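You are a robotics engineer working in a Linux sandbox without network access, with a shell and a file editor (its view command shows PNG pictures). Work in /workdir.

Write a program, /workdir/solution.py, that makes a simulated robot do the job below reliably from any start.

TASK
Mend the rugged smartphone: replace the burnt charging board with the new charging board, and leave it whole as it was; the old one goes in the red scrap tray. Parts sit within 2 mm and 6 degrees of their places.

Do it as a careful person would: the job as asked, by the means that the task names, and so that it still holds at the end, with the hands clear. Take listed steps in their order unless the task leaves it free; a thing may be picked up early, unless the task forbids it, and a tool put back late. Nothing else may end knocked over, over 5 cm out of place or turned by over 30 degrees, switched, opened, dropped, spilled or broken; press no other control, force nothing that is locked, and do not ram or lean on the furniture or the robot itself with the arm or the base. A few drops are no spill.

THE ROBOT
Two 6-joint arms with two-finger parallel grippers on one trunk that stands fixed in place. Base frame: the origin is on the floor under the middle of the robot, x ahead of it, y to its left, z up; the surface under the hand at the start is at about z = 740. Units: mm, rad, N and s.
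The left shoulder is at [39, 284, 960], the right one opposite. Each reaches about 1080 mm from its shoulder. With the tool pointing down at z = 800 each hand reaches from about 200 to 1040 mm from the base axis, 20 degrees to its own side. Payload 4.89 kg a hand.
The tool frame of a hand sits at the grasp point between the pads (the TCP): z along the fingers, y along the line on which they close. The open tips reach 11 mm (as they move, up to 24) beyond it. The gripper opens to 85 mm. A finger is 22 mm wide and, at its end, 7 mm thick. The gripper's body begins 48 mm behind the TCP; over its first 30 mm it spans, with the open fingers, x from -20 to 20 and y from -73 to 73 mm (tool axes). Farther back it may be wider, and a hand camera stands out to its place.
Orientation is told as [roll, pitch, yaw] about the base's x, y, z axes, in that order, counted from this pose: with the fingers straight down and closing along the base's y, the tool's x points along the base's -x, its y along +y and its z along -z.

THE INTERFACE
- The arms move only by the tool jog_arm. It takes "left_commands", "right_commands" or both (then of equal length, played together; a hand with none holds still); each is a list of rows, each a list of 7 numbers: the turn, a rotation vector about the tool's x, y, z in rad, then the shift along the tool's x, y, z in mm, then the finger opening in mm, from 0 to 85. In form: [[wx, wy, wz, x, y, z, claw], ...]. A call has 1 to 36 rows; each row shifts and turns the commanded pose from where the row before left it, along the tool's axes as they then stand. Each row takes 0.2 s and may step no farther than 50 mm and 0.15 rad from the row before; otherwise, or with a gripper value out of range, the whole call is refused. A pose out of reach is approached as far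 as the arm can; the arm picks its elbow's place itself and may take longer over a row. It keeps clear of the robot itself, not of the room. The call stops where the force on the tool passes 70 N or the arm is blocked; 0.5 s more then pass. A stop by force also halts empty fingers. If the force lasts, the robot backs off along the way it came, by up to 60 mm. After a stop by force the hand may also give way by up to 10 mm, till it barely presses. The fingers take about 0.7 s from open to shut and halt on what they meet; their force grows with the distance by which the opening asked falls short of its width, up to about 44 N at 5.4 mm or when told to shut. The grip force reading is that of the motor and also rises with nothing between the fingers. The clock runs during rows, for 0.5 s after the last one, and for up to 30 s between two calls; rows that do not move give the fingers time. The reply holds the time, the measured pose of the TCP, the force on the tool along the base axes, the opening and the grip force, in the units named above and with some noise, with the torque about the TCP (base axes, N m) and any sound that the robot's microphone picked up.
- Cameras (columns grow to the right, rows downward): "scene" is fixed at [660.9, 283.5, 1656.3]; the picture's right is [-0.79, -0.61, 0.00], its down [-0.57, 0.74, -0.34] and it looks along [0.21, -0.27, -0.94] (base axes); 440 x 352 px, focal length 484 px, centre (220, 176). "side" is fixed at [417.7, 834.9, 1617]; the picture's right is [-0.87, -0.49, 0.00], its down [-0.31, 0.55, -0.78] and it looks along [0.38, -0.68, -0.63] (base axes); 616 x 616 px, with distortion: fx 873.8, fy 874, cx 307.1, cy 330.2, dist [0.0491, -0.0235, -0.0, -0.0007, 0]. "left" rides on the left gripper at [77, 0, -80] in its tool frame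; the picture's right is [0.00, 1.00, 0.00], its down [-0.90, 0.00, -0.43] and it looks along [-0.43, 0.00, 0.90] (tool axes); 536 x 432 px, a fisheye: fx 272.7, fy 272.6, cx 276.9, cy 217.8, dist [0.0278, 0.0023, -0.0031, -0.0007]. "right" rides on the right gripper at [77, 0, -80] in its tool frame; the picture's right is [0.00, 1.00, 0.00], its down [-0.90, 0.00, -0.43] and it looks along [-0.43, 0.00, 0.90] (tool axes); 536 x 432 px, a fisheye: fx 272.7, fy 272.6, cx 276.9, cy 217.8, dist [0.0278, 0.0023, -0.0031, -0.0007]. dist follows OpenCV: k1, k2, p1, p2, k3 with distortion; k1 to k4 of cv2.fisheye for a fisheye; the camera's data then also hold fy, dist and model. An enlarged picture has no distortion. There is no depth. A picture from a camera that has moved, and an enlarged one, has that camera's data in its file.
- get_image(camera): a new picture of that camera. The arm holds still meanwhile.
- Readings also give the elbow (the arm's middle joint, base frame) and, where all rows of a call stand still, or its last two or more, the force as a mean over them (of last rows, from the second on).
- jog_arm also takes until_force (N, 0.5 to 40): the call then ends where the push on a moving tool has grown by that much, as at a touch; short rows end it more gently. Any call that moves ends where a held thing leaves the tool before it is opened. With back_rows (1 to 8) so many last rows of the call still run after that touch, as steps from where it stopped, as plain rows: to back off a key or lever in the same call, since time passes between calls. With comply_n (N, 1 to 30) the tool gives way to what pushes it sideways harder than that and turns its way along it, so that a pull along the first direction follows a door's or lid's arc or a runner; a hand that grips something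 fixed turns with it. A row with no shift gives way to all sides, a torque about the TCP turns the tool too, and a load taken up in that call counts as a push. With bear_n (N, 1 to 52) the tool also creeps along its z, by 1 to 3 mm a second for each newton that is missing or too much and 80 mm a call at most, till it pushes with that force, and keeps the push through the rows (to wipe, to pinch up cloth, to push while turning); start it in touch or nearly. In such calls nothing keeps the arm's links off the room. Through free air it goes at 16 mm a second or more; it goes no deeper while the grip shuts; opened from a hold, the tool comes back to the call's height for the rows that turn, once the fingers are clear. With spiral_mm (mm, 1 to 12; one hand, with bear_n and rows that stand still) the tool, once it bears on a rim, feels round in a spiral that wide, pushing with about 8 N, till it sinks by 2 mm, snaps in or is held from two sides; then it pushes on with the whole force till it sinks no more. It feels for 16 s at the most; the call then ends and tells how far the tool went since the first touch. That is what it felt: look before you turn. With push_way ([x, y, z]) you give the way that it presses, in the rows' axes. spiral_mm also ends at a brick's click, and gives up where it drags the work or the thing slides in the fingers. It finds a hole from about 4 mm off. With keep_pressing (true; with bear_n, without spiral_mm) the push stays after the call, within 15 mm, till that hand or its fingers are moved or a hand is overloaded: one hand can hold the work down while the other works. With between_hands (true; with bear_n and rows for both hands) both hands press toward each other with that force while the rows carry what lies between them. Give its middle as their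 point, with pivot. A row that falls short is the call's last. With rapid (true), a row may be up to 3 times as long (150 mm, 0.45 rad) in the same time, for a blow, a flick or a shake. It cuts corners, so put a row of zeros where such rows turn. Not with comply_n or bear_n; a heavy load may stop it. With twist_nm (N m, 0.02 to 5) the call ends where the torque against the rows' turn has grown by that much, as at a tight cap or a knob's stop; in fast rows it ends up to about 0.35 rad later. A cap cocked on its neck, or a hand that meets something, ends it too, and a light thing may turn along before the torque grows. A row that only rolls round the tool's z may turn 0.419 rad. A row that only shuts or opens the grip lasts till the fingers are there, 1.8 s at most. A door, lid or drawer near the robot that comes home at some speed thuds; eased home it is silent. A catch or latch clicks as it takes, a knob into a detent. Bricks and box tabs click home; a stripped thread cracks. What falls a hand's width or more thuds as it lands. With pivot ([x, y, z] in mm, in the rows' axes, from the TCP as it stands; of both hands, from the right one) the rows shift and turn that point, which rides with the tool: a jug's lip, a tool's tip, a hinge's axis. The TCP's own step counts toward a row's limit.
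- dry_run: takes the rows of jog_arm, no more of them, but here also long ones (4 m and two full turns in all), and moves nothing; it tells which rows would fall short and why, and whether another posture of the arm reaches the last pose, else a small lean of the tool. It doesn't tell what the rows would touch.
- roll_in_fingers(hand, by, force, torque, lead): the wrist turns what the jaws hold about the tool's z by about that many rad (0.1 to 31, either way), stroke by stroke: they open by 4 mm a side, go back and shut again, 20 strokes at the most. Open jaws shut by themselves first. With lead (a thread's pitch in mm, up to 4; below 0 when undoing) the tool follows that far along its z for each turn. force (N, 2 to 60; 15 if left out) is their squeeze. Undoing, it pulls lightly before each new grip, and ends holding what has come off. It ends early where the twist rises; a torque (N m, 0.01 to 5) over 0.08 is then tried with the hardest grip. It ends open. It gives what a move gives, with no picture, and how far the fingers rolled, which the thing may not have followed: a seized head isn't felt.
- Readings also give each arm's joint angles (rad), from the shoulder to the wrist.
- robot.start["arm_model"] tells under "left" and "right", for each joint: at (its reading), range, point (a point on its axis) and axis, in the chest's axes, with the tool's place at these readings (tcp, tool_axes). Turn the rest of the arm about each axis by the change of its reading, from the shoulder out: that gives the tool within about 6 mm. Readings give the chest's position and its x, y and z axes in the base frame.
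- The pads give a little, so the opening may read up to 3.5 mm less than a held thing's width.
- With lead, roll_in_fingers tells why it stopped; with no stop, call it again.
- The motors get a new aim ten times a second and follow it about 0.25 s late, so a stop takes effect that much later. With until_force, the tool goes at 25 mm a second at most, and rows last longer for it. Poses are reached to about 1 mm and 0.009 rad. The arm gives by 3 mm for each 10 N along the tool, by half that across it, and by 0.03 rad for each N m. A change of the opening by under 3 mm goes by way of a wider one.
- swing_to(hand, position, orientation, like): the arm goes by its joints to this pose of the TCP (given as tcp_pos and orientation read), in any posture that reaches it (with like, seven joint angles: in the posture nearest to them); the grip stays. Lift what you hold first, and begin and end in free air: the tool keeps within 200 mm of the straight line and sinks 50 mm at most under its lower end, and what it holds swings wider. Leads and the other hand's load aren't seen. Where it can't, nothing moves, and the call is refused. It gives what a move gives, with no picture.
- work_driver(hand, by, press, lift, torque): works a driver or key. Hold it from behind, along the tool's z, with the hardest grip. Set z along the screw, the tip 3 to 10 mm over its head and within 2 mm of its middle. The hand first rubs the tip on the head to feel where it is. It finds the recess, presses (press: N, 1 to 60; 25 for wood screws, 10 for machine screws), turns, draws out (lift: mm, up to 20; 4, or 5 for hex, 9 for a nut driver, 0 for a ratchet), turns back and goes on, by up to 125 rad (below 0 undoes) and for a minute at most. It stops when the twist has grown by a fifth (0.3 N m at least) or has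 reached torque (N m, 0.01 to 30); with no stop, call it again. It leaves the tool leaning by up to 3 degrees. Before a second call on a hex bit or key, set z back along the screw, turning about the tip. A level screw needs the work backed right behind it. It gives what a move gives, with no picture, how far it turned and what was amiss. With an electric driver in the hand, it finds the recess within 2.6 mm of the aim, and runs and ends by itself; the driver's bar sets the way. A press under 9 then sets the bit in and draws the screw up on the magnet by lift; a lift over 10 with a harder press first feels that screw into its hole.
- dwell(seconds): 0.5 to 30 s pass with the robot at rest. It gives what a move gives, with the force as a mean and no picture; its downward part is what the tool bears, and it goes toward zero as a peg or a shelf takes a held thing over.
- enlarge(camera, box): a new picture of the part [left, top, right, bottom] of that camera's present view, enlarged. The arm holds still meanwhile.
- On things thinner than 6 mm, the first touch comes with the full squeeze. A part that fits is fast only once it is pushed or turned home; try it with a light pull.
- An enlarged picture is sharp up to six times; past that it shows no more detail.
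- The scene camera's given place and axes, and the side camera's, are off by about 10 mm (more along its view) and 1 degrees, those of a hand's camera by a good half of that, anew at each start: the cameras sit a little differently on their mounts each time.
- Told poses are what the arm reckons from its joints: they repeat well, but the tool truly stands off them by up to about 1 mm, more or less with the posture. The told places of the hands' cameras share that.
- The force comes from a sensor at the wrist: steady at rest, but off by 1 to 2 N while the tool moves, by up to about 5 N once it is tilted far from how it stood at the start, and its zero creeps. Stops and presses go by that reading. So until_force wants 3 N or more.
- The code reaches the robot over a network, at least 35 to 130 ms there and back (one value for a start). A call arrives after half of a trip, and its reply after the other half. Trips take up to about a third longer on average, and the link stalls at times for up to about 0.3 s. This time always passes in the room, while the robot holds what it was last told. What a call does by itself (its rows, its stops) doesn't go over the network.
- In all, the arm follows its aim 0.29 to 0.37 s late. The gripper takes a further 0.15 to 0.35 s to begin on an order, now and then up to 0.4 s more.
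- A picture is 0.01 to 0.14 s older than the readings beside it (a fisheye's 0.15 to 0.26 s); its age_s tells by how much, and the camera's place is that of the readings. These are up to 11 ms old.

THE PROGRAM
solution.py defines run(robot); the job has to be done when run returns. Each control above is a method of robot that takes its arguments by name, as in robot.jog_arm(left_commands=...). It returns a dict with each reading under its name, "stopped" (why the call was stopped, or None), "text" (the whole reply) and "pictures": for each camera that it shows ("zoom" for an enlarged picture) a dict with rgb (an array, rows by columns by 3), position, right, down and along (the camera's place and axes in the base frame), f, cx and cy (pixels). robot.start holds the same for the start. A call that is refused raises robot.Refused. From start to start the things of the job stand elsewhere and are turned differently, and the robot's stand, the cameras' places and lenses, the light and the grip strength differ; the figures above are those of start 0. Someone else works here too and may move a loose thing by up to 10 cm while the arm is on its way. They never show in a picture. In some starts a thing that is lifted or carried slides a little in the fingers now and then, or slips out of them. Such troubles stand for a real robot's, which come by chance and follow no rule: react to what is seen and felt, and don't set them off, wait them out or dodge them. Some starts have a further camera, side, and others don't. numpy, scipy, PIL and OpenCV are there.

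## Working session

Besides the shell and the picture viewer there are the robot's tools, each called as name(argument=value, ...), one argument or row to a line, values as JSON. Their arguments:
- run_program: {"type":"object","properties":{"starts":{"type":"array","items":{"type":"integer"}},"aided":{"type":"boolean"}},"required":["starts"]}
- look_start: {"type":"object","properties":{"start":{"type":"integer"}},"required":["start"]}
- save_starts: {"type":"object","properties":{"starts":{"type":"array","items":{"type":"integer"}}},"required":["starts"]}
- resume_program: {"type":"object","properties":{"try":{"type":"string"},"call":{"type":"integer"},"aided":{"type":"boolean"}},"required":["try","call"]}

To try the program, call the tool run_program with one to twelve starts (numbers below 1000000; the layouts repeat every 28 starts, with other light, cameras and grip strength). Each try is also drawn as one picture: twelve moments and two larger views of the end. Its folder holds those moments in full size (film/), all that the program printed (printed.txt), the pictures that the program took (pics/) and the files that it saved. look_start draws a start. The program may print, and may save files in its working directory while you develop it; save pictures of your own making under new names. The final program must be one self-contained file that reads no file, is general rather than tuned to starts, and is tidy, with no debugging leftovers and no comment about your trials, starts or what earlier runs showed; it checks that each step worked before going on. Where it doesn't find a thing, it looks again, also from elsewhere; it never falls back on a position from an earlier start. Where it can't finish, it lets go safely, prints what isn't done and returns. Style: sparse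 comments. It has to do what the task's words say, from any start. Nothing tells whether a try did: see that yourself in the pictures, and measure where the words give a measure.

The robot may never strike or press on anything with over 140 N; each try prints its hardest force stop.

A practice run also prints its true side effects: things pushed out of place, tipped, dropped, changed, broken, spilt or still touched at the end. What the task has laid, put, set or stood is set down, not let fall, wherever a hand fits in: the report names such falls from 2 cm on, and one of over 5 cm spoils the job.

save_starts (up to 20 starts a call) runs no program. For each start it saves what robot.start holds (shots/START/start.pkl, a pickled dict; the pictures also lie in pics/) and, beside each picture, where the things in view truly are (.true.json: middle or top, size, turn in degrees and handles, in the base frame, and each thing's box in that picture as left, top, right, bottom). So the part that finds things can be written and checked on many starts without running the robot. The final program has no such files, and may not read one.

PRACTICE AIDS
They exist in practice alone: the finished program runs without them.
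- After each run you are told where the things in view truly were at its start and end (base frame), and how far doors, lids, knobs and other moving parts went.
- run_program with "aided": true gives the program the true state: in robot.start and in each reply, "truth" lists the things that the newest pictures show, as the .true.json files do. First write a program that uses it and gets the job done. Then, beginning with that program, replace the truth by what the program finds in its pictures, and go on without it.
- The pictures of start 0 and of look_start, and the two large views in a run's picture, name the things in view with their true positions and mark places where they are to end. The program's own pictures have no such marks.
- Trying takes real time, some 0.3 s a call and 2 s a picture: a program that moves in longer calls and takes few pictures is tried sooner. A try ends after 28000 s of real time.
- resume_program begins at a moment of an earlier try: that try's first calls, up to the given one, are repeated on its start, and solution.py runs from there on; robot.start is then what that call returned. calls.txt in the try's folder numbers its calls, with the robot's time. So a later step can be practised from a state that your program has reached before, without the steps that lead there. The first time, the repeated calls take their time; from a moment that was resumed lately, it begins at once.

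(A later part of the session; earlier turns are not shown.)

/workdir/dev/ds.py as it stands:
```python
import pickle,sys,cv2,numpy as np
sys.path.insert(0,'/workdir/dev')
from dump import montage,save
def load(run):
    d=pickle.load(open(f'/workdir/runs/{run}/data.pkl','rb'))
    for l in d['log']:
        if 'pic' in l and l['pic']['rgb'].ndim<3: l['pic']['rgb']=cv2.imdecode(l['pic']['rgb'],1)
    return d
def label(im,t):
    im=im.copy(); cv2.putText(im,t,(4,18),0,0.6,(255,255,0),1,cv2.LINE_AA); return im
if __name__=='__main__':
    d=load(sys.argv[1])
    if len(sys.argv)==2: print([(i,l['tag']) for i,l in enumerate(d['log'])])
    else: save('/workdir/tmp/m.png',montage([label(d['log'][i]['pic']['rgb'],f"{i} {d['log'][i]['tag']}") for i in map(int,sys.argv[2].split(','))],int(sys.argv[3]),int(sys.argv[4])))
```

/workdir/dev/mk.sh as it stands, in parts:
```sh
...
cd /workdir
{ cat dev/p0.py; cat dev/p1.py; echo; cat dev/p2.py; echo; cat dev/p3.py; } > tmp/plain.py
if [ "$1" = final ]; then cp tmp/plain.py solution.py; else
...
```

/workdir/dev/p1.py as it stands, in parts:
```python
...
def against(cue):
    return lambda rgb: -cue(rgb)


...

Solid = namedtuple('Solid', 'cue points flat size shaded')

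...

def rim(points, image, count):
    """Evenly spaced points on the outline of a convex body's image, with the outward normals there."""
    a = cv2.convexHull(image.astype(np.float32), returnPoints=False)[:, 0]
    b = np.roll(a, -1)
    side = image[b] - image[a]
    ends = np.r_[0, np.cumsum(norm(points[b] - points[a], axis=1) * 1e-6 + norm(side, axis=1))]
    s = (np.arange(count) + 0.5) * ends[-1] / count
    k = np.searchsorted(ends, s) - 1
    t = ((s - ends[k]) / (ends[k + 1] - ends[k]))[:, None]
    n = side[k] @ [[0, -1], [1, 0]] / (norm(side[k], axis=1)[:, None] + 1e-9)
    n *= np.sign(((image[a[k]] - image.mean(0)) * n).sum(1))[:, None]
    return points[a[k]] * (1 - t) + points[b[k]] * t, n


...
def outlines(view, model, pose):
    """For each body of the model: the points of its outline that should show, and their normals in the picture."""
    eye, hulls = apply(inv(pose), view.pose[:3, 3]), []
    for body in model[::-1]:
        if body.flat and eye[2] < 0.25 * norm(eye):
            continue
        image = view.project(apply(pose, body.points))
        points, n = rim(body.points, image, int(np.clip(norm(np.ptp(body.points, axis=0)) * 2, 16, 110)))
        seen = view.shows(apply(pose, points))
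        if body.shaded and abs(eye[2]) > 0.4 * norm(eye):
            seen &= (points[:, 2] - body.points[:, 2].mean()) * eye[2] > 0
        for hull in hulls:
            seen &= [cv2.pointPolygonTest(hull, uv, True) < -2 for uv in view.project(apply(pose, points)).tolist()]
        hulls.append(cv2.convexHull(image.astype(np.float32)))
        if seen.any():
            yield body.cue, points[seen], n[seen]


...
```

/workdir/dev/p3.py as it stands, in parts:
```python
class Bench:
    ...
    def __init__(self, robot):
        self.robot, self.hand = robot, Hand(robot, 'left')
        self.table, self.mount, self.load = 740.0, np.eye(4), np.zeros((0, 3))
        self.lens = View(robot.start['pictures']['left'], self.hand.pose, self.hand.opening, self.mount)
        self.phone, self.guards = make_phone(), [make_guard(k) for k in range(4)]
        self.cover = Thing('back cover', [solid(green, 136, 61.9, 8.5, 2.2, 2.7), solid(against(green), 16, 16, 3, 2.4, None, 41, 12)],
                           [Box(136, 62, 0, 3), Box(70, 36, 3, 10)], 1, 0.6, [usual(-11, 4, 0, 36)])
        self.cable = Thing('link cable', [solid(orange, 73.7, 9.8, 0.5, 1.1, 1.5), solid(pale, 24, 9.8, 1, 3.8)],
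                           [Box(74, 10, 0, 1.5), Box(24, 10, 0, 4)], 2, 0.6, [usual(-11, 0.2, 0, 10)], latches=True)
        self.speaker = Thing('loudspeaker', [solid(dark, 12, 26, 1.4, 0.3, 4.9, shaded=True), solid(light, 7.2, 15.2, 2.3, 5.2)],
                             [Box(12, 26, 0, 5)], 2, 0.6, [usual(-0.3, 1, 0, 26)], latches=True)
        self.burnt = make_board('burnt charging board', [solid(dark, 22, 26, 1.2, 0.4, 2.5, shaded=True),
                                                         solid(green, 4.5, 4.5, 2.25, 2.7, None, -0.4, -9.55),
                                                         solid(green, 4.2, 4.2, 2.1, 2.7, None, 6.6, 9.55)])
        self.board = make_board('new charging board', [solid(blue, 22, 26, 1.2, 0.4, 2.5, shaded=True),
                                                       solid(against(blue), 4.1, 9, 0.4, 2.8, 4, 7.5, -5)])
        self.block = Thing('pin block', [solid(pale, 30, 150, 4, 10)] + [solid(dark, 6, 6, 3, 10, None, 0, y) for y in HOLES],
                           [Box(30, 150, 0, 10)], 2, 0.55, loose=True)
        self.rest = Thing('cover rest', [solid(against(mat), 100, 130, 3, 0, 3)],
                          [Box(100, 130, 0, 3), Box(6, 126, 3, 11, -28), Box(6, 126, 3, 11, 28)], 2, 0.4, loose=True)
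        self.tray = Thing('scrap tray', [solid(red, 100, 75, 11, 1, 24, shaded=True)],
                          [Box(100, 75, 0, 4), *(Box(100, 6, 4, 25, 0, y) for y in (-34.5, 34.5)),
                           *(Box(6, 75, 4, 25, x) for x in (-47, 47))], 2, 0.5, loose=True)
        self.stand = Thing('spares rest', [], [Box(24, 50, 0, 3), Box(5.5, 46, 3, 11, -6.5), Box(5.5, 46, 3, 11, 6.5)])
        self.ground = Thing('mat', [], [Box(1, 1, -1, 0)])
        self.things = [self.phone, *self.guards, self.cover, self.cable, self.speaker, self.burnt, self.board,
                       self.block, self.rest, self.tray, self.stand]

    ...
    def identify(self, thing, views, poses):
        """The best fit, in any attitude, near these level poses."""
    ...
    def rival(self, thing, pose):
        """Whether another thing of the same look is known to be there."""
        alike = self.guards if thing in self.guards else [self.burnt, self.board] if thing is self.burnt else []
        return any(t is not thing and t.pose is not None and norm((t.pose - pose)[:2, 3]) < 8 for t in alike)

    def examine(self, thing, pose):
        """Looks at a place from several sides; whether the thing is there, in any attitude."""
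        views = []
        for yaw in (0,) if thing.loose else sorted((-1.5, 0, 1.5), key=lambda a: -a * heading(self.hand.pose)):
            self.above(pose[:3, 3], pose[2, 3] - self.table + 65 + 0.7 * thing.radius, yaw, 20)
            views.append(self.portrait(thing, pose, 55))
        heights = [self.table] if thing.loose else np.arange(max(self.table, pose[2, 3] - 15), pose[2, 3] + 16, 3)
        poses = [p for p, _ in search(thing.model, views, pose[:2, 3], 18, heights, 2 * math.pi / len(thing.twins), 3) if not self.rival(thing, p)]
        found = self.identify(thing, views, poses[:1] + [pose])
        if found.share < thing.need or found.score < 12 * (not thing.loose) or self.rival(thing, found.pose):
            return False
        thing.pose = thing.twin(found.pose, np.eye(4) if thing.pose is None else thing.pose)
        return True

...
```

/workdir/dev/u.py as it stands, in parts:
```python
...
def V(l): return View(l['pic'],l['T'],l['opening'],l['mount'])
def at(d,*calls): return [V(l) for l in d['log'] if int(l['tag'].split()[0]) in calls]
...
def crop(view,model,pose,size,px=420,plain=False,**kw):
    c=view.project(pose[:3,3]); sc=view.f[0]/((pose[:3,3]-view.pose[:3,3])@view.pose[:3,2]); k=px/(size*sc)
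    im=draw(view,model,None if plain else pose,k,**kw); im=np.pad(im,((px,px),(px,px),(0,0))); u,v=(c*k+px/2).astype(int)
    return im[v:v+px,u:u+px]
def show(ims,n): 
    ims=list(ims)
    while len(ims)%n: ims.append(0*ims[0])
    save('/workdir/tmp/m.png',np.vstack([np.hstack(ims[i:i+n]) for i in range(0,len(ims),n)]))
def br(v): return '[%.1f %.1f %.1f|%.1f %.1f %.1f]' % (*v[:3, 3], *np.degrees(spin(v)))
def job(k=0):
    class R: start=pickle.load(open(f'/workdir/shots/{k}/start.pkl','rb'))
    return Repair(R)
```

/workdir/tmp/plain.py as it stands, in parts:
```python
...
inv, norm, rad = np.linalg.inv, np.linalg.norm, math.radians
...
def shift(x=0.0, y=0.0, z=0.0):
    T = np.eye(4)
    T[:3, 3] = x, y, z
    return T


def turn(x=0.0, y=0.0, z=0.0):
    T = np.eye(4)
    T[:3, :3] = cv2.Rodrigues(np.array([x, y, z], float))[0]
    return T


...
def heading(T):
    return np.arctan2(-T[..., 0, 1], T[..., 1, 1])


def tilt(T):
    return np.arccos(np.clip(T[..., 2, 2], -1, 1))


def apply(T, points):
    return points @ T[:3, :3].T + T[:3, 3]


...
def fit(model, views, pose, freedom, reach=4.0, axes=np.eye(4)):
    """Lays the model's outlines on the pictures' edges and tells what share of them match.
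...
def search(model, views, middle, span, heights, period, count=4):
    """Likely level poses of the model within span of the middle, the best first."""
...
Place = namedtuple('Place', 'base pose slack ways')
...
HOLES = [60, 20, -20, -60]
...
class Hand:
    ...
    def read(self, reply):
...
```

```bash
cd /workdir && grep -h "< glance loudspeaker\|< identify loudspeaker" runs/024_start*/notes.txt | sed 's/  */ /g' | cut -d' ' -f6- | cut -c1-150 | head -44
```

```text
glance loudspeaker True [732.4 99.8 764.7|0 -0 -0] !!err [-1.6, -0.2, 1.2] true [734.0, 100.0, 766.0] yaw 0.0 tilt 0 (mine -0 0) 
glance loudspeaker True [766.5 1.8 740.8|-0 -0 -0] err [-0.5, -0.2, 0.3] true [767.0, 2.0, 743.0] yaw 0.0 tilt 0 (mine -0 0) 
glance loudspeaker True [766.4 1.9 740.8|0 0 -0] err [-0.6, -0.1, 0.3] true [767.0, 2.0, 743.0] yaw 0.0 tilt 0 (mine -0 0) 
glance loudspeaker True [732.4 99.9 764.7|0 -0 -0] !!err [-1.6, -0.1, 1.2] true [734.0, 100.0, 766.0] yaw 0.0 tilt 0 (mine -0 0) 
glance loudspeaker True [783.1 99.7 763.8|0 -0 -0] err [-0.9, -0.3, 0.3] true [784.0, 100.0, 766.0] yaw 0.0 tilt 0 (mine -0 0) 
glance loudspeaker True [837.3 199.9 739.8|0 0 0] err [-0.7, -0.1, -0.7] true [838.0, 200.0, 743.0] yaw 1.0 tilt 0 (mine 0 0) 
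glance loudspeaker True [837.5 199.7 739.8|0 0 0] err [-0.5, -0.3, -0.7] true [838.0, 200.0, 743.0] yaw 1.0 tilt 0 (mine 0 0) 
glance loudspeaker True [783.2 99.7 763.8|0 -0 -1] err [-0.8, -0.3, 0.3] true [784.0, 100.0, 766.0] yaw -1.0 tilt 0 (mine -1 0) 
glance loudspeaker True [783.1 99.4 764.1|0 -0 -0] err [-0.9, -0.6, 0.6] true [784.0, 100.0, 766.0] yaw 0.0 tilt 0 (mine -0 0) 
glance loudspeaker True [817.0 1.1 740.1|0 0 0] err [-0.0, -0.9, -0.4] true [817.0, 2.0, 743.0] yaw 0.0 tilt 0 (mine 0 0) 
glance loudspeaker True [733.7 149.3 764.4|0 -0 -0] err [-0.3, -0.7, 0.9] true [734.0, 150.0, 766.0] yaw 0.0 tilt 0 (mine -0 0) 
glance loudspeaker True [767.7 51.6 740.4|-0 0 -0] err [0.7, -0.4, -0.1] true [767.0, 52.0, 743.0] yaw 0.0 tilt 0 (mine -0 0) 
glance loudspeaker True [767.8 51.6 740.4|0 0 -0] err [0.8, -0.4, -0.1] true [767.0, 52.0, 743.0] yaw 0.0 tilt 0 (mine -0 0) 
glance loudspeaker True [733.6 149.7 764.4|0 -0 -0] err [-0.4, -0.3, 0.9] true [734.0, 150.0, 766.0] yaw 0.0 tilt 0 (mine -0 0) 
glance loudspeaker True [733.5 150.3 764.4|0 -0 -0] err [-0.5, 0.3, 0.9] true [734.0, 150.0, 766.0] yaw 0.0 tilt 0 (mine -0 0) 
glance loudspeaker True [788.8 250.4 740.5|0 0 0] err [-0.2, 0.4, -0.0] true [789.0, 250.0, 743.0] yaw 0.0 tilt 0 (mine 0 0) 
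glance loudspeaker True [788.9 250.5 740.5|0 0 0] err [-0.1, 0.5, -0.0] true [789.0, 250.0, 743.0] yaw 0.0 tilt 0 (mine 0 0) 
glance loudspeaker True [733.3 150.4 764.4|0 -0 0] err [-0.7, 0.4, 0.9] true [734.0, 150.0, 766.0] yaw 0.0 tilt 0 (mine 0 0) 
glance loudspeaker True [783.6 99.9 764.4|0 -0 -0] err [-0.4, -0.1, 0.9] true [784.0, 100.0, 766.0] yaw 0.0 tilt 0 (mine -0 0) 
glance loudspeaker True [808.2 200.3 740.4|0 0 0] err [0.2, 0.3, -0.1] true [808.0, 200.0, 743.0] yaw 0.0 tilt 0 (mine 0 0) 
glance loudspeaker True [783.3 49.7 763.7|0 0 -0] err [-0.7, -0.3, 0.2] true [784.0, 50.0, 766.0] yaw 0.0 tilt 0 (mine -0 0) 
glance loudspeaker True [799.2 152.6 739.8|0 0 -0] err [0.2, -0.4, -0.7] true [799.0, 153.0, 743.0] yaw 0.0 tilt 0 (mine -0 0) 
glance loudspeaker True [799.2 152.2 739.7|-0 0 0] err [0.2, -0.8, -0.8] true [799.0, 153.0, 743.0] yaw 0.0 tilt 0 (mine 0 0) 
glance loudspeaker True [783.3 49.6 763.7|0 -0 0] err [-0.7, -0.4, 0.2] true [784.0, 50.0, 766.0] yaw 0.0 tilt 0 (mine 0 0) 
glance loudspeaker True [733.1 50.2 763.0|0 -0 -0] err [-0.9, 0.2, -0.5] true [734.0, 50.0, 766.0] yaw 0.0 tilt 0 (mine -0 0) 
glance loudspeaker True [767.2 -47.6 739.0|-0 0 0] err [0.2, 0.4, -1.5] true [767.0, -48.0, 743.0] yaw 0.0 tilt 0 (mine 0 0) 
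glance loudspeaker True [767.0 -47.5 739.0|0 0 0] err [-0.0, 0.5, -1.5] true [767.0, -48.0, 743.0] yaw 0.0 tilt 0 (mine 0 0) 
glance loudspeaker True [734.1 50.0 763.0|0 -0 -0] !!err [0.1, -0.0, -2.5] true [734.0, 50.0, 768.0] yaw -1.0 tilt 0 (mine -0 0) 
identify loudspeaker F([727.6 51.8 759.6|-1 -43 0] sh0.62 sc18) !!err [-8.1, 1.9, -6.6] true [734.0, 50.0, 768.0] yaw -1.0 tilt 0 (mine -0 43) 
glance loudspeaker True [783.3 99.7 763.7|0 -0 -0] err [-0.7, -0.3, 0.2] true [784.0, 100.0, 766.0] yaw 0.0 tilt 0 (mine -0 0) 
glance loudspeaker True [838.7 199.4 739.7|-0 0 0] err [-0.3, -0.6, -0.8] true [839.0, 200.0, 743.0] yaw 0.0 tilt 0 (mine 0 0) 
glance loudspeaker True [782.8 49.0 763.8|0 -0 -0] err [-1.2, -1.0, 0.3] true [784.0, 50.0, 766.0] yaw 0.0 tilt 0 (mine -0 0) 
glance loudspeaker True [807.3 151.9 739.8|0 0 0] err [-0.7, -1.1, -0.7] true [808.0, 153.0, 743.0] yaw 0.0 tilt 0 (mine 0 0) 
glance loudspeaker True [807.3 152.2 739.9|0 0 0] err [-0.7, -0.8, -0.6] true [808.0, 153.0, 743.0] yaw 0.0 tilt 0 (mine 0 0) 
glance loudspeaker True [782.8 48.9 763.8|0 -0 -1] err [-1.2, -1.1, 0.3] true [784.0, 50.0, 766.0] yaw -1.0 tilt 0 (mine -1 0) 
glance loudspeaker True [833.3 199.9 764.1|0 -0 -0] err [-0.7, -0.1, 0.6] true [834.0, 200.0, 766.0] yaw 0.0 tilt 0 (mine -0 0) 
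glance loudspeaker True [849.8 299.4 740.1|0 0 -0] err [-0.2, -0.6, -0.4] true [850.0, 300.0, 743.0] yaw 0.0 tilt 0 (mine -0 0) 
glance loudspeaker True [849.6 299.5 740.1|0 0 -0] err [-0.4, -0.5, -0.4] true [850.0, 300.0, 743.0] yaw 0.0 tilt 0 (mine -0 0) 
glance loudspeaker True [833.6 199.7 764.1|0 0 -0] err [-0.4, -0.3, 0.6] true [834.0, 200.0, 766.0] yaw 0.0 tilt 0 (mine -0 0) 
```

```bash
cd /workdir && cat > dev/t9.py <<'E'
exec(open('/workdir/dev/u.py').read())
J=job(0)
for run,calls in (('025_start1',(256,258,260)),('025_start7',(263,265,267)),('025_start12',(246,248,250)),('025_start4',(224,226,228)),('025_start4',(458,460,462)),('025_start18',(380,382,384))):
    d=load(run); vs=at(d,*calls)
    l=[l for l in d['log'] if int(l['tag'].split()[0])==calls[0]][0]
    t=[t for t in l['truth'] if t['name']=='loudspeaker'][0]
    T=shift(*t['centre'])@turn(z=rad(t['yaw']+90))@shift(z=-2.5)
    f=fit(J.speaker.model[1:],vs,T,(3,3,3,.1,.1,.1),4)
    g=fit(J.speaker.model,vs,f.pose,(3,3,3,.1,.1,.1),2)
    print(run,t['centre'],t['size'],t.get('foot_top_z'),br(f.pose),f.share,br(g.pose),g.share,'table',l['poses']['phone'][2,3])
E
python3 dev/t9.py
```

```text
025_start1 [784.0, 100.0, 768.0] [26.0, 12.0, 5.0] [765.0, 770.0] [783.1 99.6 764.0|-0.1 -0.4 -0.2] 1.0 [783.1 99.7 764.0|-0.4 -0.4 -0.3] 0.7903225806451613 table 739.5
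025_start7 [733.0, 150.0, 768.0] [26.0, 12.0, 5.0] [765.0, 770.0] [734.0 149.9 765.1|-0.0 -0.1 -1.2] 1.0 [734.1 149.9 765.0|0.0 -0.5 -1.2] 0.8652849740932642 table 740.0999999999999
025_start12 [783.0, 50.0, 768.0] [26.0, 12.0, 5.0] [765.0, 770.0] [783.8 49.8 765.1|-0.3 -0.5 -0.4] 1.0 [783.8 49.8 764.9|-0.3 -0.6 -0.5] 0.7668393782383419 table 740.8499999999999
025_start4 [734.0, 50.0, 768.0] [26.0, 12.0, 5.0] [765.0, 770.0] [733.5 50.2 763.4|0.1 -0.2 -0.9] 1.0 [733.6 50.3 763.4|1.1 -0.7 -0.9] 0.8860103626943006 table 739.05
025_start4 [733.0, 50.0, 768.0] [26.0, 12.0, 5.0] [765.0, 770.0] [733.2 50.2 763.7|0.3 0.2 -0.8] 0.8383838383838383 [733.3 50.2 763.8|0.3 -0.3 -0.7] 0.7004405286343612 table 739.05
025_start18 [696.0, 115.0, 766.0] [26.0, 12.0, 5.0] [763.0, 769.0] [696.4 114.1 762.6|-0.3 -0.1 6.6] 1.0 [696.4 114.2 762.7|0.0 -0.9 6.8] 0.734375 table 739.4
```

```bash
cd /workdir && cat > dev/snd.py <<'E'
import sys,re,glob,collections
C=collections.Counter()
for f in sum((glob.glob(f'/workdir/runs/{r}_*/notes.txt') for r in sys.argv[1:]),[]):
    cur=None; seq=[]; op=''
    for l in open(f):
        m=re.search(r'> bring (.*) P\((.*)\)',l)
        if m: cur=(m[1].rstrip(' 1234'),m[2]); seq=[]; op=''
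        m=re.search(r'> (pick|deliver|press|examine|find|set_aside)',l)
        if m: op=m[1]
        if 'DROP' in l: seq.append('DROP')
        if ' feel ' in l: op='release'
        if 'in_hand' in l: op='deliver'
        m=re.search(r"heard: ([^']*)'",l)
        if m: seq.append(op+':'+m[1])
        if '< bring' in l and 'DROP' not in seq: C[cur,' '.join(seq)]+=1
for k in sorted(C): print(k,C[k])
E
python3 dev/snd.py 023 024 025
```

```text
(('back cover', 'cover rest'), '') 16
(('back cover', 'phone'), '') 13
(('burnt charging board', 'scrap tray'), '') 14
(('corner guard', 'phone'), 'deliver:snap') 50
(('corner guard', 'phone'), 'press:snap') 2
(('corner guard', 'pin block'), 'pick:pop') 78
(('link cable', 'mat'), 'pick:pop') 17
(('link cable', 'phone'), 'deliver:snap') 13
(('loudspeaker', 'mat'), 'pick:pop') 15
(('loudspeaker', 'phone'), 'deliver:snap') 12
(('loudspeaker', 'phone'), 'deliver:snap release:pop') 1
(('new charging board', 'phone'), '') 14
```

```bash
cd /workdir && grep -h " feel " runs/025_*/notes.txt | sed 's/  */ /g' | cut -d' ' -f6- | sed 's/corner guard [1-4]/guard/' | awk '{print}' | sort -s -k1,1 | awk '$1=="guard"{g++; if ($0 ~ /snap/ ) {s++; if (s>8) next}} {print}' | awk '$1!="guard" || $0 ~ /snap/ || $0 !~ /dz -?0\./' | cut -c1-120 | head -150
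```

```text
back cover True dz 0.9 before [0.37 0.23] after [0.47 0.03] df [0.1 0.1 1. ]
back cover True dz -0.2 before [-0.09 0.28] after [-0.09 0.18] df [0.5 0. 0.4]
back cover True dz 1.0 before [-0.13 0.28] after [-0.33 0.38] df [ 0.1 -0.3 0.3]
back cover True dz 0.8 before [ 0.09 -0.03] after [0.29 0.17] df [0. 0.2 1.7]
back cover True dz 3.2 before [0.14 0.12] after [-0.06 0.02] df [-0.1 0. 1.3]
back cover True dz 3.0 before [ 0.14 -0.15] after [ 0.34 -0.15] df [-0.1 -0.4 1.6]
back cover True dz 3.1 before [-0.16 0.04] after [0.44 0.04] df [ 0.2 -0.3 1.8]
back cover True dz -0.2 before [-0.16 0.13] after [ 0.14 -0.07] df [-0.6 -0.1 1.1]
back cover True dz 1.3 before [ 0.1 -0.03] after [ 0.6 -0.23] df [0.1 0.3 1.2]
back cover True dz 1.0 before [-0.19 0.17] after [0.31 0.47] df [-0.1 -0.1 0.5]
back cover True dz 0.3 before [ 0.14 -0.09] after [0.34 0.01] df [0.1 0.1 0.8]
back cover True dz 2.4 before [ 0.05 -0.11] after [-0.35 -0.71] df [0.1 0. 0.2]
back cover True dz -0.5 before [0.15 0.01] after [0.05 0.11] df [ 0.2 -0.4 1.2]
back cover True dz 0.2 before [-0.14 0.3 ] after [-0.04 0.1 ] df [ 0. -0.3 1. ]
back cover True dz 0.8 before [-0.2 -0.12] after [-0.3 -0.22] df [ 0. -0.1 0.5]
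back cover True dz 2.6 before [-0.15 0.24] after [-0.45 -0.26] df [0.5 0.5 0.2]
back cover True dz -0.6 before [0.25 0.01] after [ 0.55 -0.29] df [ 0.9 -0.8 1.4]
back cover True dz 0.7 before [-0.24 0.11] after [-0.04 -0.29] df [0.6 0.4 0.4]
back cover True dz 0.5 before [ 0.2 -0.22] after [-0.4 -0.62] df [0.6 0.2 1.2]
back cover True dz -0.5 before [ 0.29 -0.32] after [ 0.69 -0.12] df [-0.5 -0.6 0.3]
burnt charging board True dz -0.1 before [0.15 0.18] after [-0.05 0.18] df [0. 0.1 1.3]
burnt charging board True dz 0.7 before [-0.08 0.21] after [-0.08 0.41] df [-0.1 -0.1 1.2]
burnt charging board True dz 0.2 before [-0.15 -0.27] after [-0.05 -0.07] df [0.5 0.1 0.8]
burnt charging board True dz -0.1 before [-0.19 0.14] after [-0.29 0.24] df [ 0.1 -0.3 1.5]
burnt charging board True dz -0.0 before [-0.06 0.01] after [-0.06 0.01] df [ 0.4 -0.4 1.8]
burnt charging board True dz -0.0 before [-0.06 0.06] after [-0.06 0.06] df [0.2 0.3 1.1]
guard True snap dz -0.3 before [ 0.17 -0.03] after [-0.23 0.27] df [-0.8 1. -0.2]
guard True snap dz 0.1 before [-0.14 -0.16] after [-0.14 -0.46] df [ 1.2 -1.2 -0.8]
guard True snap dz -0.0 before [ 0.07 -0.27] after [-0.03 -0.17] df [-1.4 0.7 -0.6]
guard True snap dz -0.3 before [ 0.23 -0.15] after [-0.17 0.45] df [-0.8 0.4 -0.3]
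guard True dz 1.8 before [-0.07 -0.09] after [-0.17 0.21] df [ 0.4 -0.4 0.8]
guard True dz 1.8 before [-0.26 -0.17] after [-0.66 -0.07] df [ 0.4 -0.1 1.1]
guard True dz 5.5 before [ 0.24 -0.1 ] after [ 0.44 -0.2 ] df [0.3 0. 0.1]
guard True dz 1.6 before [-0.13 -0.03] after [-0.43 -0.13] df [-0.1 0.2 0.8]
guard True dz 1.7 before [ 0.1 -0.15] after [ 0.1 -0.15] df [-0.3 0.2 0.9]
guard True dz 1.6 before [ 0.1 -0.15] after [ 0.2 -0.35] df [-0.4 -0.1 0.7]
guard True dz -1.1 before [-0.14 0.05] after [-0.44 -0.05] df [ 0. -0.3 0.7]
guard True dz 5.0 before [0.14 0.04] after [0.24 0.14] df [-0.1 0.1 0.6]
guard True snap dz -0.5 before [-0.08 -0.08] after [-0.18 0.02] df [ 0.1 0.3 -0.7]
guard True snap dz -0.3 before [-0.04 -0.15] after [-0.04 -0.15] df [ 0.4 0.5 -0.1]
guard True snap dz -0.3 before [ 0.13 -0.1 ] after [-0.27 0.3 ] df [-0.1 1.2 -1.4]
guard True snap dz -0.9 before [0.21 0.19] after [0.71 0.49] df [ 0.7 1.1 -0.5]
guard True dz 1.8 before [-0.1 0.17] after [0. 0.17] df [0.5 0.2 0.9]
guard True dz -1.1 before [-0.4 0.16] after [-0.6 0.16] df [0.4 0.2 0.6]
guard True dz -1.1 before [-0.32 0.14] after [-0.02 -0.16] df [-0.2 -0.1 1. ]
guard True dz -1.1 before [0.37 0.25] after [0.47 0.25] df [0.6 0.1 1. ]
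guard True dz 3.4 before [-0. 0.05] after [0.4 0.05] df [0.1 0. 0.9]
guard True dz 3.6 before [-0.2 0.07] after [0.2 0.37] df [ 0. -0.5 0.7]
guard True dz -1.2 before [ 0.07 -0.05] after [-0.23 -0.35] df [-0.5 -0.7 1.2]
guard True dz 3.4 before [-0.06 0.3 ] after [0.44 0.3 ] df [ 0.9 0. -0.3]
guard True dz 3.2 before [-0.26 -0.06] after [0.04 0.14] df [ 1. 0.7 -0.4]
guard True dz -1.1 before [0.3 0.02] after [ 0.2 -0.18] df [-0.1 0.1 0.9]
guard True dz -1.4 before [ 0.1 -0.19] after [-0.1 -0.19] df [ 0. -0.3 0.2]
guard True dz 3.2 before [-0.36 -0.13] after [-0.26 0.07] df [ 0.7 0.4 -0.2]
link cable True dz -0.6 before [-0.12 -0.08] after [0.18 0.22] df [-0.2 0.1 0.6]
link cable True snap dz -0.1 before [-0.02 -0.01] after [0.38 0.09] df [ 0.1 -0.1 0.7]
link cable True dz -0.1 before [0.13 0.27] after [-0.17 -0.03] df [-0.3 0.1 0.8]
link cable True dz 0.2 before [-0.2 -0.26] after [-0.4 -0.36] df [ 0.2 -0.4 1. ]
link cable True snap dz 0.0 before [ 0.03 -0.09] after [-0.07 -0.19] df [0.4 0.4 0.3]
link cable True dz 0.2 before [-0.27 0.16] after [0.33 0.06] df [-0.3 0.6 0.2]
link cable True dz 0.0 before [-0.14 -0.09] after [-0.44 0.01] df [-0.1 -0.5 0.8]
link cable True snap dz -0.2 before [ 0.19 -0.12] after [-0.01 -0.22] df [ 0.5 -0.1 1.1]
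link cable True dz -0.2 before [-0.17 -0.09] after [-0.07 0.01] df [ 0.5 -0.2 1.2]
link cable True dz -0.1 before [ 0.15 -0.27] after [-0.05 -0.37] df [0. 0. 1.1]
link cable True dz 0.6 before [-0.03 0.2 ] after [-0.03 0.4 ] df [-0.1 0.4 0.9]
link cable True snap dz -0.0 before [0.28 0.23] after [0.28 0.03] df [-0.4 -0.4 -0.3]
link cable True dz 0.7 before [0.32 0.15] after [0.12 0.25] df [-0.4 0.6 0.2]
link cable True dz 0.1 before [-0.13 0.17] after [0.17 0.47] df [0.3 0.2 0. ]
link cable True snap dz 0.2 before [-0.08 0.25] after [ 0.12 -0.25] df [ 0.6 -0.5 -1.8]
loudspeaker True dz 0.4 before [-0.05 -0.19] after [ 0.05 -0.19] df [-0.4 -0.1 1.2]
loudspeaker True snap dz -0.3 before [ 0.29 -0.03] after [-0.01 0.47] df [-0.5 0.1 0.4]
loudspeaker True dz -1.1 before [0.13 0.06] after [ 0.43 -0.24] df [ 0.1 -0.2 0.8]
loudspeaker True snap dz -0.2 before [ 0.3 -0.03] after [ 0.4 -0.13] df [0.2 0.3 0.5]
loudspeaker True dz 0.4 before [0.13 0.06] after [ 0.33 -0.14] df [ 0. -0.1 0.6]
loudspeaker True dz 0.2 before [-0.01 0.09] after [ 0.19 -0.11] df [ 0. -0.2 0.6]
loudspeaker True snap dz -0.3 before [-0.19 0.25] after [-0.19 -0.45] df [ 0.3 -0.5 -2.3]
loudspeaker True dz 0.1 before [ 0.42 -0.02] after [ 0.42 -0.42] df [-0.1 0.1 0.3]
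loudspeaker True snap dz -0.1 before [0.14 0.1 ] after [ 0.04 -0. ] df [0.4 0.2 0.3]
loudspeaker True dz -0.6 before [-0.2 -0.06] after [0.1 0.34] df [-0.3 0.3 0.3]
loudspeaker True snap dz -0.5 before [0.01 0.22] after [ 0.21 -0.08] df [ 0. -1.3 1.6]
loudspeaker True dz 0.4 before [-0.13 -0. ] after [-0.53 0.2 ] df [0.2 0.3 0.4]
loudspeaker True snap dz -0.4 before [ 0.21 -0.13] after [-0.39 -0.03] df [-1.8 -0.3 -0.8]
new charging board True dz 0.8 before [-0.24 0.09] after [-0.04 0.19] df [ 1.1 0.4 -0.9]
new charging board True dz 1.3 before [-0.05 0.31] after [ 0.05 -0.29] df [-0.1 0. 0.8]
new charging board True dz 1.3 before [ 0.15 -0.16] after [0.15 0.24] df [-0.3 0.1 1.1]
new charging board True dz 1.9 before [-0.04 0.01] after [ 0.16 -0.19] df [-0.5 -0.3 0.4]
new charging board True dz 0.3 before [-0.04 0.28] after [0.26 0.18] df [ 0.1 -0.7 1.4]
new charging board True dz 1.0 before [-0.21 0.06] after [-0.11 0.26] df [ 0.5 -0.6 1.2]
new charging board True dz 2.5 before [ 0.15 -0.03] after [ 0.25 -0.33] df [-0.3 -0.9 0.8]
new charging board True dz 0.3 before [ 0.24 -0.15] after [-0.06 -0.05] df [-0.4 -0.3 1.2]
new charging board True dz 0.8 before [0.34 0. ] after [-0.26 -0.2 ] df [-0.8 0.3 0.4]
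new charging board True dz 0.4 before [-0.1 -0.08] after [0.1 0.02] df [-0.4 -0.4 1.1]
new charging board True dz 1.0 before [0.11 0.04] after [ 0.31 -0.06] df [0.1 0. 1. ]
```

```bash
cd /workdir && ls runs/025_start16; sed -n '309,320p;328,335p' runs/025_start16/calls.txt | cut -c1-260
```

```text
calls.txt
data.pkl
film
film.png
notes.txt
pics
printed.txt
solution.py
309 594.7 s jog_arm
310 595.7 s jog_arm
311 596.9 s jog_arm
312 598.1 s jog_arm
313 599.3 s jog_arm
314 600.5 s jog_arm
315 601.6 s jog_arm
316 603.9 s jog_arm
317 605.5 s jog_arm
318 606.9 s jog_arm
319 608.0 s jog_arm
320 610.2 s jog_arm
328 631.4 s jog_arm
329 632.4 s jog_arm
330 633.5 s jog_arm
331 635.7 s jog_arm
332 637.1 s jog_arm
333 638.4 s jog_arm
334 639.6 s jog_arm
335 642.2 s jog_arm
```

```bash
cd /workdir && cp -r dev dev_v1 && python3 - <<'E'
import re
p1=open('dev/p1.py').read()
old=p1[p1.index("Solid = namedtuple"):p1.index("def rim(")]
new='''Solid = namedtuple('Solid', 'cue points size shaded flat weight', defaults=(False, 1))


def solid(cue, length, width, radius, z, top, x=0.0, y=0.0, shaded=False):
    """A rounded box from z to top. A shaded one has no clear foot."""
    a = np.radians(np.arange(4)[:, None] * 90 + np.linspace(0, 90, 6))
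    sx, sy = np.array([[1, -1, -1, 1], [1, 1, -1, -1]])[..., None]
    ring = np.c_[(x + sx * (length / 2 - radius) + radius * np.cos(a)).ravel(),
                 (y + sy * (width / 2 - radius) + radius * np.sin(a)).ravel()]
    points = np.vstack([np.c_[ring, np.full(len(ring), h)] for h in sorted({z, top})])
    return Solid(cue, points, min(length, width), shaded)


def mark(cue, length, width, radius, z, x=0.0, y=0.0, height=0.0, weight=1):
    """A feature that shows from above only."""
    return solid(cue, length, width, radius, z, z + height, x, y)._replace(flat=True, weight=weight)


'''
p1=p1.replace(old,new)
p1=p1.replace("""        points, n = rim(body.points, image, int(np.clip(norm(np.ptp(body.points, axis=0)) * 2, 16, 110)))
""","""        count = body.weight * np.clip(norm(np.ptp(body.points, axis=0)) * 2, 16, 110)
        points, n = rim(body.points, image, int(count))
""")
open('dev/p1.py','w').write(p1)
p3=open('dev/p3.py').read()
p3=p3.replace("solid(against(green), 16, 16, 3, 2.4, None, 41, 12)","mark(against(green), 16, 16, 3, 2.4, 41, 12)")
p3=p3.replace("solid(pale, 24, 9.8, 1, 3.8)","mark(pale, 24, 9.8, 1, 3.8)")
p3=p3.replace("solid(light, 7.2, 15.2, 2.3, 5.2)","mark(light, 7.2, 15.2, 2.3, 5.2, weight=2)")
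p3=p3.replace("solid(green, 4.5, 4.5, 2.25, 2.7, None, -0.4, -9.55)","mark(green, 4.5, 4.5, 2.25, 2.7, -0.4, -9.55, weight=2)")
p3=p3.replace("solid(green, 4.2, 4.2, 2.1, 2.7, None, 6.6, 9.55)","mark(green, 4.2, 4.2, 2.1, 2.7, 6.6, 9.55, weight=2)")
p3=p3.replace("solid(against(blue), 4.1, 9, 0.4, 2.8, 4, 7.5, -5)","mark(against(blue), 4.1, 9, 0.4, 2.8, 7.5, -5, 1.2, weight=2)")
p3=p3.replace("[solid(pale, 30, 150, 4, 10)] + [solid(dark, 6, 6, 3, 10, None, 0, y) for y in HOLES]","[mark(pale, 30, 150, 4, 10)] + [mark(dark, 6, 6, 3, 10, 0, y) for y in HOLES]")
old=p3[p3.index("        heights = [self.table] if thing.loose else np.arange(max"):p3.index("        if found.share < thing.need or found.score < 12")]
p3=p3.replace(old,"        found = self.recognise(thing, views, pose)\n")
p3=p3.replace('''    def examine(self, thing, pose):''','''    def recognise(self, thing, views, pose):
        heights = [self.table] if thing.loose else np.arange(max(self.table, pose[2, 3] - 15), pose[2, 3] + 16, 3)
        poses = [p for p, _ in search(thing.model, views, pose[:2, 3], 18, heights, 2 * math.pi / len(thing.twins), 3) if not self.rival(thing, p)]
        return self.identify(thing, views, poses[:1] + [pose])

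    def examine(self, thing, pose):''')
open('dev/p3.py','w').write(p3)
E
cat > dev/mkset.py <<'E'
# collects examine / find view groups with truth into tmp/set_<run>.pkl
import sys,glob,re,os
exec(open('/workdir/dev/u.py').read())
TN={'new charging board':'charging board','scrap tray':'red scrap tray'}
for run in sorted(os.path.basename(p) for a in sys.argv[1:] for p in glob.glob(f'/workdir/runs/{a}*')):
    d=pickle.load(open(f'/workdir/runs/{run}/data.pkl','rb')); notes=open(f'/workdir/runs/{run}/notes.txt').read().split('\n')
    out=[]; log=d['log']; i=0
    while i<len(log):
        w=log[i]['tag'].split(' ',2)
        if len(w)<3 or w[1] not in('examine','find') or not log[i].get('poses') or w[2] in('pin block','scrap tray','cover rest'): i+=1; continue
        n=3 if w[1]=='examine' else 2; g=log[i:i+n]; i+=n; call=int(w[0])
        if any(l['tag'].split(' ',1)[1]!=w[1]+' '+w[2] for l in g): i-=n-1; continue
        seed=None
        if n==3:
            m=[re.search(r'\[(\S+) (\S+) (\S+)\|(\S+) (\S+) (\S+)\]',l) for l in notes if '> examine '+w[2] in l and int(l.split()[0])<call][-1]
            v=list(map(float,m.groups())); seed=shift(*v[:3])@turn(*np.radians(v[3:]))
        name=w[2].rstrip(' 1234'); name=TN.get(name,name)
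        tr={tuple(t['centre']):t for l in g for t in l['truth'] if t['name']==name}
        out.append(dict(run=run,call=call,kind=w[1],name=w[2],views=[{k:l[k] for k in('pic','T','opening','mount')} for l in g],seed=seed,poses=g[0]['poses'],truth=list(tr.values())))
    pickle.dump(out,open(f'/workdir/tmp/set_{run}.pkl','wb')); print(run,len(out))
E
python3 dev/mkset.py 025; nproc; df -h /workdir | tail -1; du -sh runs
```

```text
025_start1 47
025_start10 28
025_start12 35
025_start15 28
025_start16 17
025_start18 36
025_start19 26
025_start2 7
025_start4 36
025_start5 21
025_start7 33
025_start8 26
2
/dev/vda        252G  4.6G   77G   6% /
2.8G	runs
```

```bash
cd /workdir && cat > dev/ev.py <<'E'
# ev.py KIND NAMEPART [RUNPREFIX]
import sys,glob,time
exec(open('/workdir/dev/u.py').read())
from multiprocessing import Pool
cv2.setNumThreads(1)
def setup(g):
    J=job(0); J.ground.pose=np.eye(4)
    for t in J.things: t.pose=g['poses'].get(t.name)
    J.table=J.phone.pose[2,3]
    for t,s in ((J.cover,(0,0,29)),(J.cable,(-7,-5,25)),(J.speaker,(-53.7,0,24)),(J.burnt,(-49,0,20)),(J.board,(-49,0,20))): t.seat=Place(J.phone,shift(*s),None,None)
    for l in g['views']:
        if l['pic']['rgb'].ndim<3: l['pic']['rgb']=cv2.imdecode(l['pic']['rgb'],1)
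    return J,[t for t in J.things if t.name==g['name']][0],[V(l) for l in g['views']]
def vs(g,thing,pose):
    c=apply(pose,(thing.points.min(0)+thing.points.max(0))/2)
    if not g['truth']: return 999,None
    t=min(g['truth'],key=lambda t:norm(t['centre']-c)); return norm(t['centre']-c),t
def one(g):
    J,thing,views=setup(g); t0=time.process_time()
    if g['kind']=='examine':
        f=J.recognise(thing,views,g['seed']); e,t=vs(g,thing,f.pose); s,_=vs(g,thing,g['seed'])
        ok=e<3 and abs(math.degrees(tilt(f.pose))-t['tilt'])<12
        dy=(math.degrees(heading(f.pose))-t['yaw']-90+180)%360-180 if t else 0
        return f"{'TRUE ' if ok else 'MISS ' if s<20 else 'false'} {g['run'][4:]:8s}{g['call']:4d} {g['name'][-9:]} sh {f.share:.2f} sc {f.score:4.0f} tilt {math.degrees(tilt(f.pose)):3.0f} z {f.pose[2,3]-J.table:4.1f} err {e:5.1f} seed {s:5.1f} "+(f"true tilt {t['tilt']} dyaw {dy:.0f}" if s<20 else '')
if __name__=='__main__':
    G=[g for f in sorted(glob.glob('/workdir/tmp/set_'+(sys.argv[3] if len(sys.argv)>3 else '')+'*.pkl')) for g in pickle.load(open(f,'rb')) if g['kind']==sys.argv[1] and sys.argv[2] in g['name']]
    with Pool(2) as p: print('\n'.join(sorted(filter(None,p.map(one,G,1)))))
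E
export OMP_NUM_THREADS=1 OPENBLAS_NUM_THREADS=1; time python3 dev/ev.py examine speaker > tmp/o.txt; grep -v ^false tmp/o.txt; grep ^false tmp/o.txt | sort -k8 -n -r | head -14; time python3 dev/ev.py examine board
```

```text
MISS  start1   262 udspeaker sh 0.48 sc    4 tilt  70 z 34.3 err  17.8 seed  19.5 true tilt 0 dyaw 36
MISS  start1   470 udspeaker sh 0.57 sc   26 tilt  37 z 22.4 err  12.9 seed  13.7 true tilt 0 dyaw 0
MISS  start12  246 udspeaker sh 0.62 sc   16 tilt 173 z 29.5 err  11.2 seed  16.7 true tilt 0 dyaw 180
MISS  start15  380 udspeaker sh 0.73 sc   26 tilt 152 z 26.0 err  18.6 seed  17.3 true tilt 0 dyaw 180
MISS  start15  394 udspeaker sh 0.50 sc   18 tilt  67 z 22.9 err  20.5 seed  18.7 true tilt 0 dyaw -0
MISS  start15  408 udspeaker sh 0.74 sc   19 tilt 147 z 25.6 err  17.9 seed  17.7 true tilt 0 dyaw 0
MISS  start4   224 udspeaker sh 0.67 sc   39 tilt  40 z 15.5 err  16.4 seed  14.9 true tilt 0 dyaw 1
MISS  start7   263 udspeaker sh 0.55 sc   17 tilt  86 z 26.1 err  18.3 seed  16.2 true tilt 0 dyaw 2
MISS  start7   327 udspeaker sh 0.66 sc   42 tilt  41 z 23.3 err  10.5 seed  14.6 true tilt 0 dyaw 0
MISS  start7   343 udspeaker sh 0.72 sc   57 tilt  41 z 22.6 err  10.8 seed  10.6 true tilt 0 dyaw 0
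MISS  start7   362 udspeaker sh 0.68 sc   39 tilt 102 z 29.8 err   8.4 seed  11.0 true tilt 0 dyaw 0
MISS  start7   378 udspeaker sh 0.71 sc   44 tilt 102 z 36.8 err  11.7 seed  11.7 true tilt 0 dyaw 0
MISS  start7   394 udspeaker sh 0.72 sc   48 tilt 102 z 36.4 err  11.5 seed  11.8 true tilt 0 dyaw 0
MISS  start7   410 udspeaker sh 0.73 sc   46 tilt 102 z 36.9 err  11.8 seed  11.4 true tilt 0 dyaw 0
MISS  start7   425 udspeaker sh 0.70 sc   33 tilt 101 z 35.9 err  12.4 seed  12.9 true tilt 0 dyaw 1
MISS  start7   440 udspeaker sh 0.67 sc   32 tilt  77 z 34.9 err  11.5 seed  12.4 true tilt 0 dyaw -180
MISS  start7   454 udspeaker sh 0.72 sc   54 tilt  41 z 23.1 err  10.8 seed  11.3 true tilt 0 dyaw 0
MISS  start7   471 udspeaker sh 0.68 sc   53 tilt  41 z 23.2 err  10.8 seed  10.7 true tilt 0 dyaw -180
MISS  start7   493 udspeaker sh 0.69 sc   38 tilt 103 z 29.4 err   8.2 seed  10.9 true tilt 0 dyaw -179
TRUE  start15  424 udspeaker sh 0.90 sc  146 tilt   1 z 24.7 err   0.5 seed  17.8 true tilt 0 dyaw 0
TRUE  start15  444 udspeaker sh 0.95 sc  191 tilt   0 z  0.1 err   0.5 seed   1.3 true tilt 0 dyaw 0
TRUE  start15  535 udspeaker sh 0.88 sc  141 tilt   1 z -0.0 err   0.5 seed   0.5 true tilt 0 dyaw 180
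TRUE  start15  551 udspeaker sh 0.85 sc  116 tilt   0 z -0.5 err   0.8 seed  11.0 true tilt 0 dyaw -0
TRUE  start16  302 udspeaker sh 0.86 sc  121 tilt  14 z 23.1 err   0.9 seed   0.9 true tilt 14 dyaw -0
TRUE  start16  321 udspeaker sh 0.88 sc  114 tilt  21 z 22.8 err   0.8 seed   1.6 true tilt 21 dyaw -0
TRUE  start16  336 udspeaker sh 0.91 sc  118 tilt  22 z 23.0 err   0.7 seed   0.7 true tilt 22 dyaw -0
TRUE  start16  352 udspeaker sh 0.80 sc   83 tilt  22 z 22.5 err   0.5 seed   0.7 true tilt 22 dyaw -0
TRUE  start19  461 udspeaker sh 0.97 sc  180 tilt   0 z -0.1 err   1.4 seed   1.8 true tilt 0 dyaw 0
TRUE  start19  480 udspeaker sh 0.95 sc  147 tilt   0 z -0.1 err   1.2 seed   1.4 true tilt 0 dyaw -0
TRUE  start19  501 udspeaker sh 0.98 sc  171 tilt   2 z  0.0 err   1.3 seed   2.0 true tilt 0 dyaw -0
TRUE  start4   240 udspeaker sh 0.76 sc  115 tilt   1 z 24.9 err   1.6 seed   2.8 true tilt 0 dyaw -0
TRUE  start4   458 udspeaker sh 0.78 sc  126 tilt   0 z 24.7 err   1.8 seed   2.5 true tilt 0 dyaw 0
TRUE  start4   467 udspeaker sh 0.81 sc  129 tilt   1 z 24.4 err   2.1 seed   1.8 true tilt 0 dyaw 0
TRUE  start5   349 udspeaker sh 0.90 sc  133 tilt   0 z 24.2 err   1.8 seed  16.7 true tilt 0 dyaw -0
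false start12  444 udspeaker sh 0.68 sc   69 tilt  62 z 34.9 err  96.9 seed  96.8 
false start12  424 udspeaker sh 0.68 sc   69 tilt  63 z 35.3 err  96.9 seed  96.8 
false start12  395 udspeaker sh 0.69 sc   61 tilt  65 z 35.4 err  97.7 seed  98.5 
false start12  410 udspeaker sh 0.64 sc   55 tilt  63 z 35.1 err  96.8 seed  97.5 
false start12  462 udspeaker sh 0.68 sc   52 tilt  62 z 36.0 err  97.0 seed  97.0 
false start12  351 udspeaker sh 0.65 sc   51 tilt  64 z 34.9 err  96.6 seed  96.2 
false start12  336 udspeaker sh 0.60 sc   51 tilt  65 z 34.2 err  96.3 seed  97.2 
false start12  379 udspeaker sh 0.62 sc   49 tilt  65 z 35.0 err  98.7 seed  97.4 
false start18  380 udspeaker sh 0.66 sc   45 tilt 100 z 29.4 err  27.4 seed  28.2 
false start12  365 udspeaker sh 0.60 sc   42 tilt  67 z 35.0 err  96.6 seed  97.5 
false start12  320 udspeaker sh 0.65 sc   41 tilt  63 z 34.3 err  97.1 seed 104.3 
false start1   460 udspeaker sh 0.74 sc   40 tilt 106 z 34.2 err  42.9 seed  39.8 
false start18  418 udspeaker sh 0.71 sc   38 tilt 107 z 28.7 err  39.2 seed  39.8 
false start18  370 udspeaker sh 0.52 sc   34 tilt  69 z 29.2 err  47.5 seed  45.9 
MISS  start18   28 ing board sh 0.83 sc   12 tilt 178 z 13.8 err   2.4 seed   0.9 true tilt 0 dyaw 180
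TRUE  start1    28 ing board sh 0.77 sc   44 tilt   2 z 10.8 err   0.7 seed   1.9 true tilt 0 dyaw -0
TRUE  start10   28 ing board sh 0.76 sc   39 tilt   1 z 10.8 err   1.1 seed   0.9 true tilt 0 dyaw -0
TRUE  start10  447 ing board sh 0.79 sc   70 tilt   1 z  4.1 err   0.9 seed   3.5 true tilt 0 dyaw -1
TRUE  start10  470 ing board sh 0.68 sc   67 tilt   2 z 20.3 err   1.5 seed   1.0 true tilt 0 dyaw -0
TRUE  start12   28 ing board sh 0.85 sc   66 tilt   1 z 10.8 err   1.3 seed   2.0 true tilt 0 dyaw -0
TRUE  start15   28 ing board sh 0.84 sc   67 tilt   0 z 10.8 err   0.9 seed   1.8 true tilt 0 dyaw -0
TRUE  start15  464 ing board sh 0.91 sc  143 tilt   4 z -0.1 err   0.8 seed   1.5 true tilt 0 dyaw -1
TRUE  start15  489 ing board sh 0.99 sc  158 tilt   3 z  4.4 err   1.1 seed   3.4 true tilt 0 dyaw -1
TRUE  start15  529 ing board sh 0.74 sc   79 tilt   1 z 20.3 err   1.1 seed   1.0 true tilt 0 dyaw -1
TRUE  start16   28 ing board sh 0.85 sc   35 tilt   1 z 11.0 err   1.1 seed   1.2 true tilt 0 dyaw 0
TRUE  start18   50 ing board sh 0.73 sc   33 tilt   1 z 11.0 err   0.6 seed   0.7 true tilt 0 dyaw -0
TRUE  start19   28 ing board sh 0.78 sc   64 tilt   1 z 10.6 err   0.8 seed   1.6 true tilt 0 dyaw 0
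TRUE  start19  441 ing board sh 0.88 sc  117 tilt   0 z 20.1 err   0.6 seed   0.4 true tilt 0 dyaw 0
TRUE  start2    28 ing board sh 0.82 sc   45 tilt   1 z 10.8 err   0.5 seed   1.6 true tilt 0 dyaw 0
TRUE  start4    28 ing board sh 0.69 sc   27 tilt   1 z 11.1 err   0.6 seed   0.9 true tilt 0 dyaw 0
TRUE  start4   302 ing board sh 0.95 sc   68 tilt 175 z  3.4 err   2.0 seed   1.5 true tilt 176 dyaw 0
TRUE  start4   330 ing board sh 0.99 sc   71 tilt 175 z  3.7 err   1.9 seed   1.0 true tilt 176 dyaw 1
TRUE  start4   347 ing board sh 0.97 sc   53 tilt 173 z  3.7 err   2.0 seed   1.7 true tilt 176 dyaw -0
TRUE  start4   370 ing board sh 1.00 sc   64 tilt 175 z  3.8 err   1.7 seed   0.9 true tilt 176 dyaw -0
TRUE  start4   396 ing board sh 0.90 sc   36 tilt 173 z 23.6 err   1.9 seed   1.1 true tilt 176 dyaw 0
TRUE  start4   436 ing board sh 0.89 sc   52 tilt 177 z 23.4 err   2.0 seed   0.9 true tilt 176 dyaw 1
TRUE  start5    28 ing board sh 0.81 sc   54 tilt   1 z 10.6 err   0.7 seed   1.1 true tilt 0 dyaw -0
TRUE  start5   392 ing board sh 0.97 sc  166 tilt   2 z  3.8 err   0.5 seed   3.2 true tilt 0 dyaw -1
TRUE  start5   415 ing board sh 0.87 sc  109 tilt   0 z 19.9 err   0.4 seed   0.5 true tilt 0 dyaw 0
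TRUE  start7    28 ing board sh 0.87 sc   81 tilt   2 z 10.7 err   0.9 seed   1.4 true tilt 0 dyaw -1
TRUE  start8    28 ing board sh 0.85 sc   72 tilt   2 z 10.8 err   0.8 seed   0.9 true tilt 0 dyaw 1
TRUE  start8   449 ing board sh 0.86 sc   95 tilt   2 z 20.0 err   0.6 seed   0.5 true tilt 0 dyaw -0
false start4   320 ing board sh 0.00 sc  -52 tilt 175 z  7.3 err  36.9 seed  36.8 
real	1m55.106s
user	3m45.191s
sys	0m0.933s

real	1m9.764s
user	2m13.960s
sys	0m0.439s
```

```bash
cd /workdir && cat > dev/t9.py <<'E'
exec(open('/workdir/dev/ev.py').read().split("if __name__")[0])
ims=[]
for run in ('025_start18','025_start4','025_start10'):
    for g in pickle.load(open(f'tmp/set_{run}.pkl','rb')):
        if g['kind']=='examine' and 'new' in g['name'] and g['call'] in (28,470):
            J,thing,views=setup(g); t=g['truth'][0]
            T=shift(*t['centre'])@turn(z=rad(t['yaw']+90))@shift(z=-2.5)
            f=fit(thing.model,views,T,(2,2,2,.02,.02,.05),3)
            print(run,br(f.pose),f.share,[round(fit([b],[v],f.pose,(.01,.01,.01,0,0,0),1).share,2) for b in thing.model for v in views])
            ims+=[crop(v,thing.model,f.pose,40,px=300,plain=p) for p in (True,False) for v in views]
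show(ims,6)
E
python3 dev/t9.py
```

```text
025_start18 [604.4 -9.4 750.3|-0.2 0.5 16.1] 0.6382978723404256 [np.float64(0.74), np.float64(0.97), np.float64(0.84), np.float64(0.72), np.float64(0.56), np.float64(0.0)]
025_start4 [603.7 -19.5 750.2|0.4 -0.1 -5.0] 0.6917293233082706 [np.float64(0.9), np.float64(1.0), np.float64(0.56), np.float64(0.9), np.float64(0.67), np.float64(0.0)]
025_start10 [656.2 32.3 750.7|0.3 0.1 23.8] 0.7477064220183486 [np.float64(0.79), np.float64(1.0), np.float64(0.88), np.float64(0.85), np.float64(0.87), np.float64(0.18)]
025_start10 [787.0 99.4 760.4|0.1 -0.8 -0.3] 0.6842105263157895 [np.float64(0.94), np.float64(1.0), np.float64(0.14), np.float64(0.9), np.float64(0.87), np.float64(0.33)]
```

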